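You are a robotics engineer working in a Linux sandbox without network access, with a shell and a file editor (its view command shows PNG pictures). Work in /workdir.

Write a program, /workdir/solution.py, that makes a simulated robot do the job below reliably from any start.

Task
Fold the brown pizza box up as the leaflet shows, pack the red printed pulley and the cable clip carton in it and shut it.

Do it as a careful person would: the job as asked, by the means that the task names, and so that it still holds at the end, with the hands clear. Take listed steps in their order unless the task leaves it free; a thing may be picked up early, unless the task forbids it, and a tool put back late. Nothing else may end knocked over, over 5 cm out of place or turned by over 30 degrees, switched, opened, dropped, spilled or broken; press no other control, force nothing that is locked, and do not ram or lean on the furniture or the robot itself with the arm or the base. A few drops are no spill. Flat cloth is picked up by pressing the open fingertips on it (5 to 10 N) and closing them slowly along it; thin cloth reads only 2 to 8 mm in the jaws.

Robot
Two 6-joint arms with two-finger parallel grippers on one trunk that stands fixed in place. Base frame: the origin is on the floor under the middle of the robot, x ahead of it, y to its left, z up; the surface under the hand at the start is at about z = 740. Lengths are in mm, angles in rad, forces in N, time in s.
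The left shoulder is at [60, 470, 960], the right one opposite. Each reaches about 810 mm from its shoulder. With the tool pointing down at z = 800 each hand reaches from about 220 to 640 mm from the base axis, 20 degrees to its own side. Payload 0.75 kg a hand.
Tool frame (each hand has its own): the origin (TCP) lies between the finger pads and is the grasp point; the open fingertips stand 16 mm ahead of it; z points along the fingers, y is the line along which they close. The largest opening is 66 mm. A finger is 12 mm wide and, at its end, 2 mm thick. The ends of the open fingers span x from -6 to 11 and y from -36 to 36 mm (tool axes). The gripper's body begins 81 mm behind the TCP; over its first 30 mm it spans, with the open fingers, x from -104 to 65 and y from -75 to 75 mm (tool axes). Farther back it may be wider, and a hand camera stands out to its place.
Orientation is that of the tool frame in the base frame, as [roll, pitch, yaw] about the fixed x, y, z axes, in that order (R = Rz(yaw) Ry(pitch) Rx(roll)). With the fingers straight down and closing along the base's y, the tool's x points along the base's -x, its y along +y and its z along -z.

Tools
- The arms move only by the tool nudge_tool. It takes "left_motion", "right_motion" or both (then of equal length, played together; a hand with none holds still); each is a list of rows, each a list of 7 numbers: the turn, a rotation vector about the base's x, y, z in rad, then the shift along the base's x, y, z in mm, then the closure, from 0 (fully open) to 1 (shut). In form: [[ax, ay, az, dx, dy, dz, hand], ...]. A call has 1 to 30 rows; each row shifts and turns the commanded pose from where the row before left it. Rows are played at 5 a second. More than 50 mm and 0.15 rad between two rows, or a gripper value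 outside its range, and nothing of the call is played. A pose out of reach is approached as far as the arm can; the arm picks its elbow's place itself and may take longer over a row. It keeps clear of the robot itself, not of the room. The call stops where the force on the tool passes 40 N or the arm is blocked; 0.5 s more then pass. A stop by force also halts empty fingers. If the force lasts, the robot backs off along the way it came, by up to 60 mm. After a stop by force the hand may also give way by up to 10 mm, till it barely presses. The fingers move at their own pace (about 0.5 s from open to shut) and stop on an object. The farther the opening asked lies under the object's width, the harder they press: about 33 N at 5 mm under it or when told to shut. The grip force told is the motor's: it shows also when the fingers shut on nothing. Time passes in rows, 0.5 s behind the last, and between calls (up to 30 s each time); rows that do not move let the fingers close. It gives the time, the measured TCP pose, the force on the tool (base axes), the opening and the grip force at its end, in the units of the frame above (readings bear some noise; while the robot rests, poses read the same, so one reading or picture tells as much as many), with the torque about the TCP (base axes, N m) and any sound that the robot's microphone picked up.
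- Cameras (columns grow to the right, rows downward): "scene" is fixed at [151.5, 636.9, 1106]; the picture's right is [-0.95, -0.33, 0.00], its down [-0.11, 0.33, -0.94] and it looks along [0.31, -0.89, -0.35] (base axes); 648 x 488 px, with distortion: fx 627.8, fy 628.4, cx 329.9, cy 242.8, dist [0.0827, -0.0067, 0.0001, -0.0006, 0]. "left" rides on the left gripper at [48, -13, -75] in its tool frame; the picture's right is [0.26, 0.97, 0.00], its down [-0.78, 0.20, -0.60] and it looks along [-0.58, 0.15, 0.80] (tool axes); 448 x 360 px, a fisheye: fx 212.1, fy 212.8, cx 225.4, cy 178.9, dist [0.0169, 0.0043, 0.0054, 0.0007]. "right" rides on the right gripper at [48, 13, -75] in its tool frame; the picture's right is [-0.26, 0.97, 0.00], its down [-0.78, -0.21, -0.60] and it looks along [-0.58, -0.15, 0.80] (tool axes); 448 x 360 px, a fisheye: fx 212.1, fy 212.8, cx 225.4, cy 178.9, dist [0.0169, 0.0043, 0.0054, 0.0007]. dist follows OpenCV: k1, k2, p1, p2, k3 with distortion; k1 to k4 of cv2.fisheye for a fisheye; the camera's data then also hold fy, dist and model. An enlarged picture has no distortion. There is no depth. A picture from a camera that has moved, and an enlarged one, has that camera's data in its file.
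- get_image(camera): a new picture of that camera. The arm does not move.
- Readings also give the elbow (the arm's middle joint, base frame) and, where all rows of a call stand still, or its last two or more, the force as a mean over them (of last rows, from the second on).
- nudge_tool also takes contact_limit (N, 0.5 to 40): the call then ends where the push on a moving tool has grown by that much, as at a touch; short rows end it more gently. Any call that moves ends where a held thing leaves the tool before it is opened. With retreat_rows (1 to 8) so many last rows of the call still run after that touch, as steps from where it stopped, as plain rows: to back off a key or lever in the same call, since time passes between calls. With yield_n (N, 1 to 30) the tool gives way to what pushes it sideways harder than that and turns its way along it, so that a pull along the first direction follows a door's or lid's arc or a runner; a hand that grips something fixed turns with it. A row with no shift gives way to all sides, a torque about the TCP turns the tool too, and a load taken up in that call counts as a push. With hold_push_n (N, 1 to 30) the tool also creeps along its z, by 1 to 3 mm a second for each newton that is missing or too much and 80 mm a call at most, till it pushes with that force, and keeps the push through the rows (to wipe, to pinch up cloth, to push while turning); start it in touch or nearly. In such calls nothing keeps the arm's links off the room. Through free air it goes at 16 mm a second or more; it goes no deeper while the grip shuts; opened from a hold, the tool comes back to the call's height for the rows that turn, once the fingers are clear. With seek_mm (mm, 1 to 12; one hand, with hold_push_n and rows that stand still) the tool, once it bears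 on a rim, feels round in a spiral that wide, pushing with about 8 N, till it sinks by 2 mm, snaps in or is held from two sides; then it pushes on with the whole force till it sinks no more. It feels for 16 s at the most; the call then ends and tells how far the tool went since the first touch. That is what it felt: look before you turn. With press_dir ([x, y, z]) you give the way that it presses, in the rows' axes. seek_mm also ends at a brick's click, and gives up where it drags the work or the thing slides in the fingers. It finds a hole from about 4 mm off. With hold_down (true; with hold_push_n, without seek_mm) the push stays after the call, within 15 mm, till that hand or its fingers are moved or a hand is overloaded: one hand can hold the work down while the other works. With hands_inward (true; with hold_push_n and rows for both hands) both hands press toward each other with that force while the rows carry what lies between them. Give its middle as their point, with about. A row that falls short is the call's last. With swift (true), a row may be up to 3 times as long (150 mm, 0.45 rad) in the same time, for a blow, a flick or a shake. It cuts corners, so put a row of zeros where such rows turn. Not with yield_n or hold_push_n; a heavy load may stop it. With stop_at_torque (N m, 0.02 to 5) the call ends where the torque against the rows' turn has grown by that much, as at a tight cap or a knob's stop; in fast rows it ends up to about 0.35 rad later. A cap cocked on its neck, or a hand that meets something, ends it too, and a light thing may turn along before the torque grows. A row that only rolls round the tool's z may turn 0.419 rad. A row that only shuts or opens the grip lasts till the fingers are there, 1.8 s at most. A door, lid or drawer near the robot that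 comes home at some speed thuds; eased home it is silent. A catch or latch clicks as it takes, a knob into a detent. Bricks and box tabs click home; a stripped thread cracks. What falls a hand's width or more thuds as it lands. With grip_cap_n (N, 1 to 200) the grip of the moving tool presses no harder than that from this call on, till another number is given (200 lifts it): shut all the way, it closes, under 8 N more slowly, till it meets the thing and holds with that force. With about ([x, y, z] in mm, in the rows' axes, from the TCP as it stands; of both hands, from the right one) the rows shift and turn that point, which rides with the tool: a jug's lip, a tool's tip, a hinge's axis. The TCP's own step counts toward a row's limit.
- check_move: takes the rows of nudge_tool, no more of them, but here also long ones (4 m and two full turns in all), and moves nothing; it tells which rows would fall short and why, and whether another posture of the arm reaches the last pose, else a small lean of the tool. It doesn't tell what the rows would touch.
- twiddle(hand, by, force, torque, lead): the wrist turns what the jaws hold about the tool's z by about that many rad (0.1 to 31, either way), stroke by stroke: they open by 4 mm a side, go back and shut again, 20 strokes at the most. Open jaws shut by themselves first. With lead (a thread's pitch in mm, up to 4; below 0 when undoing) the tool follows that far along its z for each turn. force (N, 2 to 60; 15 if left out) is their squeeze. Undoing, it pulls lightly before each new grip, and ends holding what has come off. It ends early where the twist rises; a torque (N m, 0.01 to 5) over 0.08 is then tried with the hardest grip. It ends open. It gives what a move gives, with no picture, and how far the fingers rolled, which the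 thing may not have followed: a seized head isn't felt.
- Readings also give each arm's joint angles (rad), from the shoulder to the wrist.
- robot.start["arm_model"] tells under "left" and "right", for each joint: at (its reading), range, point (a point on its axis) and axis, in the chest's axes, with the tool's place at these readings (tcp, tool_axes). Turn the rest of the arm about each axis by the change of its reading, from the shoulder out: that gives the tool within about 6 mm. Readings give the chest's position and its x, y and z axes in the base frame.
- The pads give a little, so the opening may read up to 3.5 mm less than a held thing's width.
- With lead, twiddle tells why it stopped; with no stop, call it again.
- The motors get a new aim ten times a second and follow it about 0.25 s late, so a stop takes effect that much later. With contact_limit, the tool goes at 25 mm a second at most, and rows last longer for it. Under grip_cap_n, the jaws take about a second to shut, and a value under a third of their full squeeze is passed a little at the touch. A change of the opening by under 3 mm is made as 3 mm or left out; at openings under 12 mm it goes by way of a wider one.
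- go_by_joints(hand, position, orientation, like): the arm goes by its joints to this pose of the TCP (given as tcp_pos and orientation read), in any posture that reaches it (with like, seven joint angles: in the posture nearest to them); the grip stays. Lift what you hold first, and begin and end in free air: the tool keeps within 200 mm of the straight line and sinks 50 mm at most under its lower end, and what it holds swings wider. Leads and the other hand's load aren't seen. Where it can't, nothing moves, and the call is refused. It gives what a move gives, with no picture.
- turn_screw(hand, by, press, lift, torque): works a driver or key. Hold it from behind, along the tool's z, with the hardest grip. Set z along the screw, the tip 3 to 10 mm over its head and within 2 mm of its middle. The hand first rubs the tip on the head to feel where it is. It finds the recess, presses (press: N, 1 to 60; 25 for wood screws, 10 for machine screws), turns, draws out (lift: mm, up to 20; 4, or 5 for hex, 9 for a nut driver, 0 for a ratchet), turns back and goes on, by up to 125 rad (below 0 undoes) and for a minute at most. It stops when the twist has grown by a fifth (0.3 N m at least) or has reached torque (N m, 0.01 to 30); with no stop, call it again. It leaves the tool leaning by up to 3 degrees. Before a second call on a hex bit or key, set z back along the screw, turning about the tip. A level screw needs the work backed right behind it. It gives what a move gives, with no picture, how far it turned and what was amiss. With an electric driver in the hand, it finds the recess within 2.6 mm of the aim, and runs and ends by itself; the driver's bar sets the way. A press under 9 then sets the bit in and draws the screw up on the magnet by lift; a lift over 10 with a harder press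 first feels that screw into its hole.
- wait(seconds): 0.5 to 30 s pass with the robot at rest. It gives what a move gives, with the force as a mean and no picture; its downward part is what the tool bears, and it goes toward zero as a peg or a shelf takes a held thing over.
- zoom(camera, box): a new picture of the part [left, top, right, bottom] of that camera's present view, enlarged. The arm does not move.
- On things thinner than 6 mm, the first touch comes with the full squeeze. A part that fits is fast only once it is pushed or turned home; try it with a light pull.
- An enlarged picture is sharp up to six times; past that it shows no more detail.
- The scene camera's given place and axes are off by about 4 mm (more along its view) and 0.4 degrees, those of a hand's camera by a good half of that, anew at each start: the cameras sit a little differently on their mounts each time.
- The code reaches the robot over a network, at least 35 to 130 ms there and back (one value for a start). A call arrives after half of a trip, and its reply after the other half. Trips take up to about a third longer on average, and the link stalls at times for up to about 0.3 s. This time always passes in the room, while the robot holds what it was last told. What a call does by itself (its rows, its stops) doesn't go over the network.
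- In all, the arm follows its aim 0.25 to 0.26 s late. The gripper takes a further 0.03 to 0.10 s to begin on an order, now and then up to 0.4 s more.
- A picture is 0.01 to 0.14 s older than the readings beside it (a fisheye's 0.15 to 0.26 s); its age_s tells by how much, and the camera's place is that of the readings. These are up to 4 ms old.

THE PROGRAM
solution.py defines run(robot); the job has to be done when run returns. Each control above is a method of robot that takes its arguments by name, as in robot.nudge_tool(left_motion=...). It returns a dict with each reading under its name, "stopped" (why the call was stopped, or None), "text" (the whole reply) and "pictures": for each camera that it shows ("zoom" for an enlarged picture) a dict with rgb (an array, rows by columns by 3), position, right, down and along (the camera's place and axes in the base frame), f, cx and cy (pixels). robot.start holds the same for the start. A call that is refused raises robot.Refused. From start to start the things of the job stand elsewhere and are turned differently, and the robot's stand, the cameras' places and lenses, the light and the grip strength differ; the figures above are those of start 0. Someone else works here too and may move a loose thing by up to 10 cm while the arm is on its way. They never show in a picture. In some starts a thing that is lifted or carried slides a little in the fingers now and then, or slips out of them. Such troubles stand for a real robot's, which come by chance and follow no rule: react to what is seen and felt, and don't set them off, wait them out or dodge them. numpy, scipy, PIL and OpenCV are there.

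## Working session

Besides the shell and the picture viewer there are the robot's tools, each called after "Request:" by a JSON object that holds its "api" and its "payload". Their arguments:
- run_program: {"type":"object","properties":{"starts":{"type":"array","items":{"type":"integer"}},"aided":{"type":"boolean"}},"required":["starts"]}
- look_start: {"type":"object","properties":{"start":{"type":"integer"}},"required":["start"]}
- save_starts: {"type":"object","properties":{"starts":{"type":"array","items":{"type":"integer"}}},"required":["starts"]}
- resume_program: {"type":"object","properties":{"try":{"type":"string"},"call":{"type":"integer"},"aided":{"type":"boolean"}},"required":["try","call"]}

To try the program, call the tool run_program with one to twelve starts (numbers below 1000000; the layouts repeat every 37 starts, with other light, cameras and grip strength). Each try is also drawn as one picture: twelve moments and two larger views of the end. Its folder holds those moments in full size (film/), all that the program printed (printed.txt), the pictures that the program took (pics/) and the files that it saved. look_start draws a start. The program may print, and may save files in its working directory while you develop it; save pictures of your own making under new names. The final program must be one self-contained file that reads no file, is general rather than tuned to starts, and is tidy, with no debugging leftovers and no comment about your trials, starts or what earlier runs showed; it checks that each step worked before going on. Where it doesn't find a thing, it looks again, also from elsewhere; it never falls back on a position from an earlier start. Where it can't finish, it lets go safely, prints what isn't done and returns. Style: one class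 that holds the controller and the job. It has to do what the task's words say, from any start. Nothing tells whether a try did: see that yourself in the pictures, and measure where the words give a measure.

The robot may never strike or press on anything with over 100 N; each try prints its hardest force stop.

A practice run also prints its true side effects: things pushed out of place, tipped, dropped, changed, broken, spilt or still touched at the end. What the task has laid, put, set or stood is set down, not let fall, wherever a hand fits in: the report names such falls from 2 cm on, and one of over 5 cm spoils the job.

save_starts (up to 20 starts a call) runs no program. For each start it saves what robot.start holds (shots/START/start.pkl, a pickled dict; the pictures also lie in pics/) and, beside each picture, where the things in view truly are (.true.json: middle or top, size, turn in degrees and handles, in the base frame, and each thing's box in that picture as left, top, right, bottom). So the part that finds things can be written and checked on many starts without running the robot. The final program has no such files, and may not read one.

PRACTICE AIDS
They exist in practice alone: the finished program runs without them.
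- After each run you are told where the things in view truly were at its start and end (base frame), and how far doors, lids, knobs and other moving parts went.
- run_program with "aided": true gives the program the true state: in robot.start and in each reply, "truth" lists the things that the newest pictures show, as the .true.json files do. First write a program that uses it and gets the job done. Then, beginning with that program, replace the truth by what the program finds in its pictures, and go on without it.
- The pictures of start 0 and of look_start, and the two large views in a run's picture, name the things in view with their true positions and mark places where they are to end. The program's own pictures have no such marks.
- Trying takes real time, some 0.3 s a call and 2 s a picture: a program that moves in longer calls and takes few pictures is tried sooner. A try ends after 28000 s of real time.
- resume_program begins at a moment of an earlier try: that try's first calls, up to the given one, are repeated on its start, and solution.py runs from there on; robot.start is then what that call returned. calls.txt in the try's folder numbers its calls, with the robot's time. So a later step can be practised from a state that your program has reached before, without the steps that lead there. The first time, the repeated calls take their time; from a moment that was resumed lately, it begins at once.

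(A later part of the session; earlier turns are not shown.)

Request:
{"api": "run_program", "payload": {"starts": [0,2,7,4], "aided": true}}

```text
start 0: the program ran to its end; ended at 651 s after 378 calls; force stops 1, the hardest at 40 N; side effects: none; picture: runs/058_start0/film.png
truly, at the start (base frame, mm): brown pizza box middle [380.0, -54.0, 741.0], turned -156.0 degrees; red printed pulley middle [580.0, 16.0, 748.0], turned 78.0 degrees; brown pizza box inside top [381.0, -55.0, 743.0], turned -156.0 degrees; cable clip carton middle [602.0, -98.0, 748.0], turned 87.0 degrees; brown pizza box wall top middle [324.0, 74.0, 741.0], turned to -0.0 degrees (shut 90.0, open 0.0); brown pizza box inner wall middle [313.0, 99.0, 741.0], turned to 0.0 degrees (shut 90.0, open 0.0); brown pizza box front wall middle [335.0, 48.0, 741.0], turned to -0.0 degrees (shut 90.0, open 0.0); brown pizza box left front ear middle [432.0, 92.0, 741.0], turned to -0.0 degrees (shut 90.0, open 0.0); brown pizza box right front ear middle [238.0, 7.0, 741.0], turned to -0.0 degrees (shut 90.0, open 0.0); brown pizza box left side middle [477.0, -11.0, 741.0], turned to 0.0 degrees (shut 90.0, open 0.0); brown pizza box right side middle [283.0, -96.0, 741.0], turned to 0.0 degrees (shut 90.0, open 0.0); brown pizza box right back ear middle [327.0, -198.0, 741.0], turned to 0.0 degrees (shut 90.0, open 0.0); brown pizza box back wall middle [425.0, -155.0, 741.0], turned to -0.0 degrees (shut 90.0, open 0.0); brown pizza box right lid wing middle [381.0, -294.0, 741.0], turned to 0.0 degrees (shut 90.0, open 0.0); brown pizza box left back ear middle [522.0, -112.0, 741.0], turned to 0.0 degrees (shut 90.0, open 0.0); red scrap tray middle [455.0, 345.0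, 754.0], turned -90.0 degrees
truly, at the end (base frame, mm): brown pizza box inside top [383.0, 64.0, 743.0], turned -180.0 degrees; brown pizza box wall top middle [383.0, 150.0, 791.0], turned to 81.3 degrees (shut 90.0, open 0.0); brown pizza box front wall middle [383.0, 153.0, 766.0], turned to 89.5 degrees (shut 90.0, open 0.0); brown pizza box inner wall middle [383.0, 146.0, 767.0], turned to 97.7 degrees (shut 90.0, open 0.0); brown pizza box lid flap middle [383.0, 141.0, 766.0], turned to 86.0 degrees (shut 90.0, open 0.0); brown pizza box back wall middle [384.0, -22.0, 766.0], turned to 87.7 degrees (shut 90.0, open 0.0); brown pizza box lid middle [383.0, 59.0, 788.0], turned to 93.8 degrees (shut 90.0, open 0.0); brown pizza box left lid wing middle [456.0, 62.0, 770.0], turned to 102.0 degrees (shut 90.0, open 0.0); brown pizza box right lid wing middle [310.0, 61.0, 770.0], turned to 102.1 degrees (shut 90.0, open 0.0); brown pizza box left side middle [465.0, 67.0, 766.0], turned to 89.5 degrees (shut 90.0, open 0.0); brown pizza box right side middle [302.0, 65.0, 766.0], turned to 89.5 degrees (shut 90.0, open 0.0); red scrap tray middle [455.0, 345.0, 754.0], turned -90.0 degrees; black thumb nut middle [440.0, 488.0, 804.0], turned -90.0 degrees; big white gear middle [440.0, 550.0, 808.0], turned -90.0 degrees; green bearing cover middle [440.0, 550.0, 791.0], turned -90.0 degrees; leaflet middle [767.0, -133.0, 873.0], turned -93.0 degrees
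truly, parts that move: brown pizza box wall top turns from 90 (shut) to 0 (open) degrees: -0 at the start, -0 to 96.8 on the way, 81.3 at the end; brown pizza box inner wall turns from 90 (shut) to 0 (open) degrees: 0 at the start, 0 to 107.7 on the way, 97.7 at the end; brown pizza box front wall turns from 90 (shut) to 0 (open) degrees: -0 at the start, -0.3 to 90.5 on the way, 89.5 at the end; brown pizza box left front ear turns from 90 (shut) to 0 (open) degrees: -0 at the start, -5.6 to 141.3 on the way, 89.6 at the end; brown pizza box right front ear turns from 90 (shut) to 0 (open) degrees: -0 at the start, -14.7 to 138.7 on the way, 89.6 at the end; brown pizza box left side turns from 90 (shut) to 0 (open) degrees: 0 at the start, 0 to 137.2 on the way, 89.5 at the end; brown pizza box right side turns from 90 (shut) to 0 (open) degrees: 0 at the start, 0 to 141.6 on the way, 89.5 at the end; brown pizza box right back ear turns from 90 (shut) to 0 (open) degrees: 0 at the start, -14.7 to 154.4 on the way, 89.4 at the end
fold_flap : stopped in row 9 (right hand): the force on the tool passed its limit at 40 N (the readings are from after the stop); the commanded pose is now the measured one
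pack carton: the left hand can't reach [437.  26. 867.]
pack carton: the left hand can't reach [437.  26. 867.]

start 2: the program ran to its end; ended at 332 s after 189 calls; force stops 1, the hardest at 40 N; side effects: none; picture: runs/058_start2/film.png
truly, at the start (base frame, mm): brown pizza box middle [416.0, 74.0, 741.0], turned -180.0 degrees; red printed pulley middle [619.0, -61.0, 748.0], turned 167.0 degrees; brown pizza box inside top [416.0, 72.0, 743.0], turned -180.0 degrees; cable clip carton middle [584.0, 223.0, 748.0], turned 111.0 degrees; purple bed glue middle [287.0, -635.0, 787.0], turned -90.0 degrees; bed cleaner bottle middle [350.0, -590.0, 789.0], turned -90.0 degrees; red oil bottle middle [287.0, -700.0, 784.0], turned -90.0 degrees; orange dusting brush middle [287.0, -765.0, 782.0], turned -90.0 degrees; brown pizza box inner wall middle [415.0, 240.0, 741.0], turned to 0.0 degrees (shut 90.0, open 0.0); brown pizza box wall top middle [415.0, 213.0, 741.0], turned to -0.0 degrees (shut 90.0, open 0.0); brown pizza box front wall middle [415.0, 185.0, 741.0], turned to -0.0 degrees (shut 90.0, open 0.0); red scrap tray middle [505.0, 395.0, 754.0], turned -90.0 degrees; brown pizza box left front ear middle [521.0, 187.0, 741.0], turned to -0.0 degrees (shut 90.0, open 0.0); brown pizza box right front ear middle [309.0, 186.0, 741.0], turned to -0.0 degrees (shut 90.0, open 0.0); teal caddy middle [495.0, -491.0, 757.0], turned -90.0 degrees; white carrying handle middle [325.0, -445.0, 790.0], turned 0.0 degrees
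truly, at the end (base frame, mm): brown pizza box middle [395.0, 129.0, 742.0], turned 180.0 degrees; red printed pulley middle [619.0, -61.0, 748.0], turned 167.0 degrees; brown pizza box inside top [395.0, 128.0, 743.0], turned 180.0 degrees; cable clip carton middle [584.0, 223.0, 748.0], turned 111.0 degrees; brown pizza box inner wall middle [395.0, 241.0, 784.0], turned to 63.1 degrees (shut 90.0, open 0.0); brown pizza box left front ear middle [452.0, 217.0, 770.0], turned to 81.2 degrees (shut 90.0, open 0.0); brown pizza box right front ear middle [340.0, 216.0, 769.0], turned to 82.4 degrees (shut 90.0, open 0.0); brown pizza box wall top middle [395.0, 261.0, 766.0], turned to 54.9 degrees (shut 90.0, open 0.0); brown pizza box front wall middle [395.0, 238.0, 752.0], turned to 26.0 degrees (shut 90.0, open 0.0); brown pizza box left side middle [481.0, 129.0, 766.0], turned to 80.6 degrees (shut 90.0, open 0.0); brown pizza box right side middle [311.0, 129.0, 766.0], turned to 83.2 degrees (shut 90.0, open 0.0); brown pizza box left back ear middle [454.0, 41.0, 770.0], turned to 79.2 degrees (shut 90.0, open 0.0); brown pizza box right back ear middle [338.0, 41.0, 769.0], turned to 80.0 degrees (shut 90.0, open 0.0); brown pizza box back wall middle [395.0, 18.0, 742.0], turned to -0.2 degrees (shut 90.0, open 0.0); brown pizza box lid flap middle [395.0, -189.0, 742.0], turned to 0.9 degrees (shut 90.0, open 0.0); white carrying handle middle [325.0, -445.0, 790.0], turned 0.0 degrees
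truly, parts that move: brown pizza box inner wall turns from 90 (shut) to 0 (open) degrees: 0 at the start, 0 to 107.5 on the way, 63.1 at the end; brown pizza box wall top turns from 90 (shut) to 0 (open) degrees: -0 at the start, -0 to 97.8 on the way, 54.9 at the end; brown pizza box front wall turns from 90 (shut) to 0 (open) degrees: -0 at the start, -0.1 to 90.5 on the way, 26 at the end; brown pizza box left front ear turns from 90 (shut) to 0 (open) degrees: -0 at the start, -3.9 to 140.9 on the way, 81.2 at the end; brown pizza box right front ear turns from 90 (shut) to 0 (open) degrees: -0 at the start, -11.3 to 142.8 on the way, 82.4 at the end; brown pizza box lid turns from 90 (shut) to 0 (open) degrees: 0 at the start, -0.1 to 0.2 on the way, 0.1 at the end; brown pizza box right lid wing turns from 90 (shut) to 0 (open) degrees: 0 at the start, 0 to 0.3 on the way, 0.3 at the end; brown pizza box lid flap turns from 90 (shut) to 0 (open) degrees: 0 at the start, 0 to 0.9 on the way, 0.9 at the end
lock_front : the left hand has no proper hold of the front wall
fold_wing far: stopped in row 3 (left hand): the force on the tool passed its limit at 40 N (the readings are from after the stop); the commanded pose is now the measured one
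fold_wing far: the left hand has no proper hold of the front wall
fold_wing far: the left hand has no proper hold of the front wall
fold_wing far: the left hand has no proper hold of the front wall
EXC Trouble('the left hand has no proper hold of the front wall')

start 7: the program ran to its end; ended at 805 s after 488 calls; force stops 2, the hardest at 40 N; side effects: order box flap is still touched; picture: runs/058_start7/film.png
truly, at the start (base frame, mm): brown pizza box middle [439.0, 204.0, 741.0], turned 173.0 degrees; red printed pulley middle [644.0, 136.0, 748.0], turned -147.0 degrees; brown pizza box inside top [438.0, 202.0, 743.0], turned 173.0 degrees; cable clip carton middle [635.0, -68.0, 748.0], turned 69.0 degrees; orange dusting brush middle [287.0, -665.0, 782.0], turned -90.0 degrees; red oil bottle middle [287.0, -600.0, 784.0], turned -90.0 degrees; purple bed glue middle [287.0, -535.0, 787.0], turned -90.0 degrees; bed cleaner bottle middle [350.0, -490.0, 789.0], turned -90.0 degrees; yellow cloth middle [478.0, -781.0, 757.0], its own corners [[558.0, -703.0, 743.0], [542.0, -744.0, 743.0], [386.0, -837.0, 743.0], [402.0, -698.0, 743.0]], 35% lying open; brown pizza box inner wall middle [460.0, 369.0, 741.0], turned to 0.0 degrees (shut 90.0, open 0.0); brown pizza box wall top middle [456.0, 342.0, 741.0], turned to -0.0 degrees (shut 90.0, open 0.0); brown pizza box front wall middle [453.0, 314.0, 741.0], turned to -0.0 degrees (shut 90.0, open 0.0); red scrap tray middle [505.0, 495.0, 754.0], turned -90.0 degrees; brown pizza box right front ear middle [348.0, 329.0, 741.0], turned to -0.0 degrees (shut 90.0, open 0.0); teal caddy middle [495.0, -391.0, 757.0], turned -90.0 degrees; brown pizza box left front ear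 middle [558.0, 302.0, 741.0], turned to -0.0 degrees (shut 90.0, open 0.0)
truly, at the end (base frame, mm): brown pizza box middle [392.0, 92.0, 741.0], turned 178.0 degrees; red printed pulley middle [397.0, 138.0, 751.0], turned -54.0 degrees; brown pizza box inside top [392.0, 90.0, 743.0], turned 178.0 degrees; cable clip carton middle [395.0, 61.0, 751.0], turned 87.0 degrees; brown pizza box lid flap middle [394.0, 149.0, 876.0], turned to -15.8 degrees (shut 90.0, open 0.0); brown pizza box wall top middle [395.0, 175.0, 791.0], turned to 85.8 degrees (shut 90.0, open 0.0); brown pizza box front wall middle [396.0, 178.0, 766.0], turned to 89.4 degrees (shut 90.0, open 0.0); brown pizza box inner wall middle [395.0, 171.0, 767.0], turned to 93.3 degrees (shut 90.0, open 0.0); brown pizza box lid middle [391.0, 62.0, 825.0], turned to 81.8 degrees (shut 90.0, open 0.0); brown pizza box left lid wing middle [463.0, 70.0, 810.0], turned to 107.5 degrees (shut 90.0, open 0.0); brown pizza box right lid wing middle [320.0, 76.0, 810.0], turned to 107.6 degrees (shut 90.0, open 0.0); brown pizza box back wall middle [389.0, -3.0, 765.0], turned to 71.2 degrees (shut 90.0, open 0.0); brown pizza box left side middle [474.0, 89.0, 766.0], turned to 88.9 degrees (shut 90.0, open 0.0); brown pizza box right side middle [310.0, 95.0, 766.0], turned to 88.9 degrees (shut 90.0, open 0.0); brown pizza box left back ear middle [465.0, 32.0, 766.0], turned to 164.3 degrees (shut 90.0, open 0.0); brown pizza box right back ear middle [316.0, 38.0, 766.0], turned to 164.3 degrees (shut 90.0, open 0.0)
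truly, parts that move: brown pizza box inner wall turns from 90 (shut) to 0 (open) degrees: 0 at the start, 0 to 104.8 on the way, 93.3 at the end; brown pizza box wall top turns from 90 (shut) to 0 (open) degrees: -0 at the start, -0 to 97.5 on the way, 85.8 at the end; brown pizza box front wall turns from 90 (shut) to 0 (open) degrees: -0 at the start, -0.9 to 90.5 on the way, 89.4 at the end; brown pizza box right front ear turns from 90 (shut) to 0 (open) degrees: -0 at the start, -10.5 to 136.3 on the way, 89.6 at the end; brown pizza box left front ear turns from 90 (shut) to 0 (open) degrees: -0 at the start, -5.8 to 139.6 on the way, 89.6 at the end; brown pizza box lid flap turns from 90 (shut) to 0 (open) degrees: 0 at the start, -79.6 to 118.9 on the way, -15.8 at the end; brown pizza box right side turns from 90 (shut) to 0 (open) degrees: 0 at the start, 0 to 139.6 on the way, 88.9 at the end; brown pizza box right back ear turns from 90 (shut) to 0 (open) degrees: 0 at the start, -10.5 to 172 on the way, 164.3 at the end
fold_wall near: a hand fell short of its way
fold_wall near: stopped in row 2 (right hand): the force on the tool passed its limit at 40 N (the readings are from after the stop); the commanded pose is now the measured one
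fold_flap : stopped in row 9 (right hand): the force on the tool passed its limit at 40 N (the readings are from after the stop); the commanded pose is now the measured one
pack carton: the left hand can't reach [437.  26. 867.]
pack carton: the left hand can't reach [437.  26. 867.]
shut_lid : the lid is not shut
shut_lid : the box does not look as expected
shut_lid : the box does not look as expected
shut_lid : the lid is not shut
EXC Trouble('the lid is not shut')

start 4: the program ran to its end; ended at 726 s after 422 calls; force stops 1, the hardest at 40 N; side effects: none; picture: runs/058_start4/film.png
truly, at the start (base frame, mm): brown pizza box middle [362.0, 58.0, 741.0], turned -150.0 degrees; red printed pulley middle [605.0, 107.0, 748.0], turned -29.0 degrees; brown pizza box inside top [363.0, 56.0, 743.0], turned -150.0 degrees; cable clip carton middle [595.0, -26.0, 748.0], turned -9.0 degrees; brown pizza box front wall middle [307.0, 154.0, 741.0], turned to -0.0 degrees (shut 90.0, open 0.0); brown pizza box right back ear middle [326.0, -91.0, 741.0], turned to 0.0 degrees (shut 90.0, open 0.0); brown pizza box wall top middle [293.0, 178.0, 741.0], turned to -0.0 degrees (shut 90.0, open 0.0); brown pizza box inner wall middle [279.0, 202.0, 741.0], turned to 0.0 degrees (shut 90.0, open 0.0); brown pizza box back wall middle [418.0, -39.0, 741.0], turned to -0.0 degrees (shut 90.0, open 0.0); brown pizza box left front ear middle [398.0, 208.0, 741.0], turned to -0.0 degrees (shut 90.0, open 0.0); brown pizza box right side middle [270.0, 4.0, 741.0], turned to 0.0 degrees (shut 90.0, open 0.0); brown pizza box right front ear middle [214.0, 102.0, 741.0], turned to -0.0 degrees (shut 90.0, open 0.0); brown pizza box right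 lid wing middle [390.0, -181.0, 741.0], turned to 0.0 degrees (shut 90.0, open 0.0); brown pizza box lid middle [471.0, -130.0, 741.0], turned to 0.0 degrees (shut 90.0, open 0.0); brown pizza box left side middle [454.0, 111.0, 741.0], turned to 0.0 degrees (shut 90.0, open 0.0); brown pizza box left back ear middle [509.0, 15.0, 741.0], turned to 0.0 degrees (shut 90.0, open 0.0)
truly, at the end (base frame, mm): brown pizza box middle [384.0, 60.0, 741.0], turned 178.0 degrees; red printed pulley middle [385.0, 103.0, 751.0], turned 58.0 degrees; brown pizza box inside top [384.0, 58.0, 743.0], turned 178.0 degrees; cable clip carton middle [387.0, 34.0, 751.0], turned 89.0 degrees; brown pizza box wall top middle [386.0, 144.0, 791.0], turned to 82.2 degrees (shut 90.0, open 0.0); brown pizza box inner wall middle [386.0, 140.0, 767.0], turned to 96.9 degrees (shut 90.0, open 0.0); brown pizza box front wall middle [386.0, 147.0, 766.0], turned to 89.5 degrees (shut 90.0, open 0.0); brown pizza box right side middle [302.0, 62.0, 766.0], turned to 89.1 degrees (shut 90.0, open 0.0); brown pizza box left side middle [466.0, 58.0, 766.0], turned to 89.1 degrees (shut 90.0, open 0.0); brown pizza box lid flap middle [382.0, -14.0, 954.0], turned to 31.6 degrees (shut 90.0, open 0.0); brown pizza box right lid wing middle [309.0, -22.0, 859.0], turned to 102.4 degrees (shut 90.0, open 0.0); brown pizza box left lid wing middle [454.0, -26.0, 859.0], turned to 102.3 degrees (shut 90.0, open 0.0); brown pizza box lid middle [381.0, -43.0, 859.0], turned to 51.6 degrees (shut 90.0, open 0.0); brown pizza box left back ear middle [436.0, -25.0, 766.0], turned to 89.0 degrees (shut 90.0, open 0.0); brown pizza box right back ear middle [327.0, -23.0, 766.0], turned to 87.0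 degrees (shut 90.0, open 0.0); brown pizza box back wall middle [381.0, -43.0, 760.0], turned to 49.2 degrees (shut 90.0, open 0.0)
truly, parts that move: brown pizza box front wall turns from 90 (shut) to 0 (open) degrees: -0 at the start, -0.1 to 90.6 on the way, 89.5 at the end; brown pizza box right back ear turns from 90 (shut) to 0 (open) degrees: 0 at the start, -10 to 146.4 on the way, 87 at the end; brown pizza box wall top turns from 90 (shut) to 0 (open) degrees: -0 at the start, -0 to 96.2 on the way, 82.2 at the end; brown pizza box inner wall turns from 90 (shut) to 0 (open) degrees: 0 at the start, 0 to 107.9 on the way, 96.9 at the end; brown pizza box back wall turns from 90 (shut) to 0 (open) degrees: -0 at the start, -0.5 to 90.6 on the way, 49.2 at the end; brown pizza box left front ear turns from 90 (shut) to 0 (open) degrees: -0 at the start, -4.7 to 137.9 on the way, 89.6 at the end; brown pizza box right side turns from 90 (shut) to 0 (open) degrees: 0 at the start, 0 to 139.4 on the way, 89.1 at the end; brown pizza box right front ear turns from 90 (shut) to 0 (open) degrees: -0 at the start, -10 to 137.1 on the way, 89.6 at the end
lock_front : the left hand has no proper hold of the front wall
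fold_flap : a hand fell short of its way
pack carton: the left hand can't reach [437.  26. 867.]
pack carton: the left hand can't reach [437.  26. 867.]
shut_lid : the lid is not shut
shut_lid : the box does not look as expected
shut_lid : the box does not look as expected
shut_lid : the box does not look as expected
EXC Trouble('the box does not look as expected')
```

```bash
cd /workdir; ./ls_ 058; ./ls_ 059; ./ls_ 06
```

```text
058_start0
 | s0(0 ) | s1(3 3s)[380 -54] 24 | s2(46 74s)[386 57] 0 fS=82 | s3(80 130s)[388 57] -2 nS=84 nFE=-14 nBE=-14 | s4(99 164s)[389 55] -2 nS=79 fS=78 nBE=80 fBE=79 | s5(117 194s)[387 56] -2 nS=90 nFE=80 fFE=81 | s6(130 223s)[386 50] -3 fS=82 nFE=87 FW=49 WT=47 | s7(138 241s)[386 53] -1 fS=89 nFE=90 fFE=90 FW=90 WT=82 IW=98 | s8(172 298s)[396 149] -2 fW=103 | s9(205 356s)[384 149] 1 nW=103
   !! #212  fold_flap : stopped in row 9 (right hand): the force on the tool passed its limit at 40 N (the readings are from after the stop);
  s10(246 413s)[384 148] 2 FL=58 | s11(277 489s)[386 148] 3 nBE=92 fBE=97 BW=43 LID=18
   !! #282  pack carton: the left hand can't reach [437.  26. 867.]

   !! #294  pack carton: the left hand can't reach [437.  26. 867.]
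  s12(324 566s)[345 33] -89 | s13(347 600s)[345 34] -89 | end(378 651s)[383 66] 0 nBE=89 fBE=90 FL=86 BW=88 LID=94
058_start2
 | s0(0 ) | s1(3 3s)[416 74] 0 | s2(37 64s)[394 65] -2 fS=81 | s3(62 110s)[394 66] -2 nS=83 nFE=-10 nBE=-10 | s4(90 155s)[391 58] -3 fS=77 nBE=81 fBE=80 | s5(108 185s)[396 59] -4 nS=90 nFE=82 fFE=81 | s6(121 215s)[398 56] -4 fS=81 nFE=87 FW=51 WT=46
   !! #124  lock_front : the left hand has no proper hold of the front wall
  s7(149 268s)[401 61] -2 fS=88 nFE=90 fFE=90 FW=90 WT=70 IW=107
   !! #159  fold_wing far: stopped in row 3 (left hand): the force on the tool passed its limit at 40 N (the readings are from after the stop

   !! #168  fold_wing far: the left hand has no proper hold of the front wall

   !! #177  fold_wing far: the left hand has no proper hold of the front wall

   !! #186  fold_wing far: the left hand has no proper hold of the front wall

   !! #189  EXC Trouble('the left hand has no proper hold of the front wall')

058_start4
 | s0(0 ) | s1(3 3s)[362 58] 30 | s2(46 75s)[393 53] -1 fS=81 | s3(71 120s)[396 55] -1 nS=83 nFE=-9 nBE=-9 | s4(90 154s)[397 53] -1 nS=80 fS=75 nBE=78 fBE=78 | s5(108 185s)[398 54] -2 nS=90 nFE=79 fFE=79 | s6(121 214s)[400 49] -2 fS=82 nFE=86 FW=49 WT=49
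   !! #124  lock_front : the left hand has no proper hold of the front wall
  s7(147 265s)[397 54] 0 fS=89 nFE=90 fFE=90 FW=90 WT=81 IW=99 | s8(181 323s)[393 144] -1 fW=103 | s9(214 382s)[386 142] 0 nW=103
   !! #226  fold_flap : a hand fell short of its way
  s10(267 458s)[384 143] -1 FL=56 | s11(298 535s)[384 148] -1 nBE=87 fBE=97 BW=44 LID=17
   !! #303  pack carton: the left hand can't reach [437.  26. 867.]

   !! #314  pack carton: the left hand can't reach [437.  26. 867.]
  s12(344 610s)[338 33] -91 BW=41 | s13(367 642s)[340 28] -91
   !! #398  shut_lid : the lid is not shut

   !! #405  shut_lid : the box does not look as expected

   !! #413  shut_lid : the box does not look as expected

   !! #421  shut_lid : the box does not look as expected

   !! #422  EXC Trouble('the box does not look as expected')

058_start7
 | s0(0 ) | s1(3 3s)[439 204] -7 | s2(46 72s)[395 90] -4 fS=82
   !! #50  fold_wall near: a hand fell short of its way

   !! #60  fold_wall near: stopped in row 2 (right hand): the force on the tool passed its limit at 40 N (the readings are from after the st
  s3(104 161s)[393 83] -3 nS=83 nFE=-10 nBE=-10 | s4(123 194s)[394 82] -3 fS=76 nBE=78 fBE=79 | s5(141 223s)[397 83] -4 nS=90 nFE=78 fFE=80 | s6(154 252s)[396 86] -4 fS=82 nFE=87 FW=49 WT=49 | s7(162 271s)[396 88] -3 fS=89 nFE=90 fFE=90 FW=90 WT=81 IW=98 | s8(195 326s)[401 147] -2 fW=103 | s9(229 382s)[393 145] 0 nW=103
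   !! #236  fold_flap : stopped in row 9 (right hand): the force on the tool passed its limit at 40 N (the readings are from after the stop);
  s10(270 438s)[394 144] 1 FL=59 | s11(301 513s)[393 148] 2 nBE=91 fBE=96 FL=24 BW=43 LID=23
   !! #306  pack carton: the left hand can't reach [437.  26. 867.]

   !! #318  pack carton: the left hand can't reach [437.  26. 867.]
  s12(363 604s)[349 37] -89 BW=40 | s13(386 637s)[350 33] -89
   !! #418  shut_lid : the lid is not shut

   !! #446  shut_lid : the box does not look as expected

   !! #460  shut_lid : the box does not look as expected

   !! #488  shut_lid : the lid is not shut

   !! #488  EXC Trouble('the lid is not shut')

09:45:42
059*
09:45:42
06*
09:45:42awk: fatal: cannot open file `/workdir/runs/059*/log.txt' for reading: No such file or directory
awk: fatal: cannot open file `/workdir/runs/06*/log.txt' for reading: No such file or directory
```

```bash
cd /workdir; ls; ls dev; wc -l dev/p*.py
```

```text
dev
lg
lgs
lj
lk
lp
ls_
m1.png
m2.png
m3.png
pics
runs
shots
solution.py
start0
an1.py
an2.py
an3.py
base0.py
col.py
e1.py
e10.py
e11.py
e12.py
e13.py
e14.py
e15.py
e16.py
e17.py
e18.py
e19.py
e2.py
e20.py
e21.py
e22.py
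e23.py
e24.py
e25.py
e26.py
e27.py
e28.py
e29.py
e3.py
e30.py
e4.py
e5.py
e6.py
e7.py
e8.py
e9.py
ed.py
full.py
harness.py
kin0.py
ld.py
mk.py
mont.py
old
p1_head.py
p2_motion.py
p3_vision.py
p4_job.py
p5_pack.py
p6_run.py
t1.py
t10.py
t11.py
t12.py
t2.py
t3.py
t4.py
t5.py
t6.py
t7.py
t8.py
t9.py
vis0.py
  199 dev/p1_head.py
  159 dev/p2_motion.py
  305 dev/p3_vision.py
  231 dev/p4_job.py
   70 dev/p5_pack.py
  269 dev/p6_run.py
 1233 total
```

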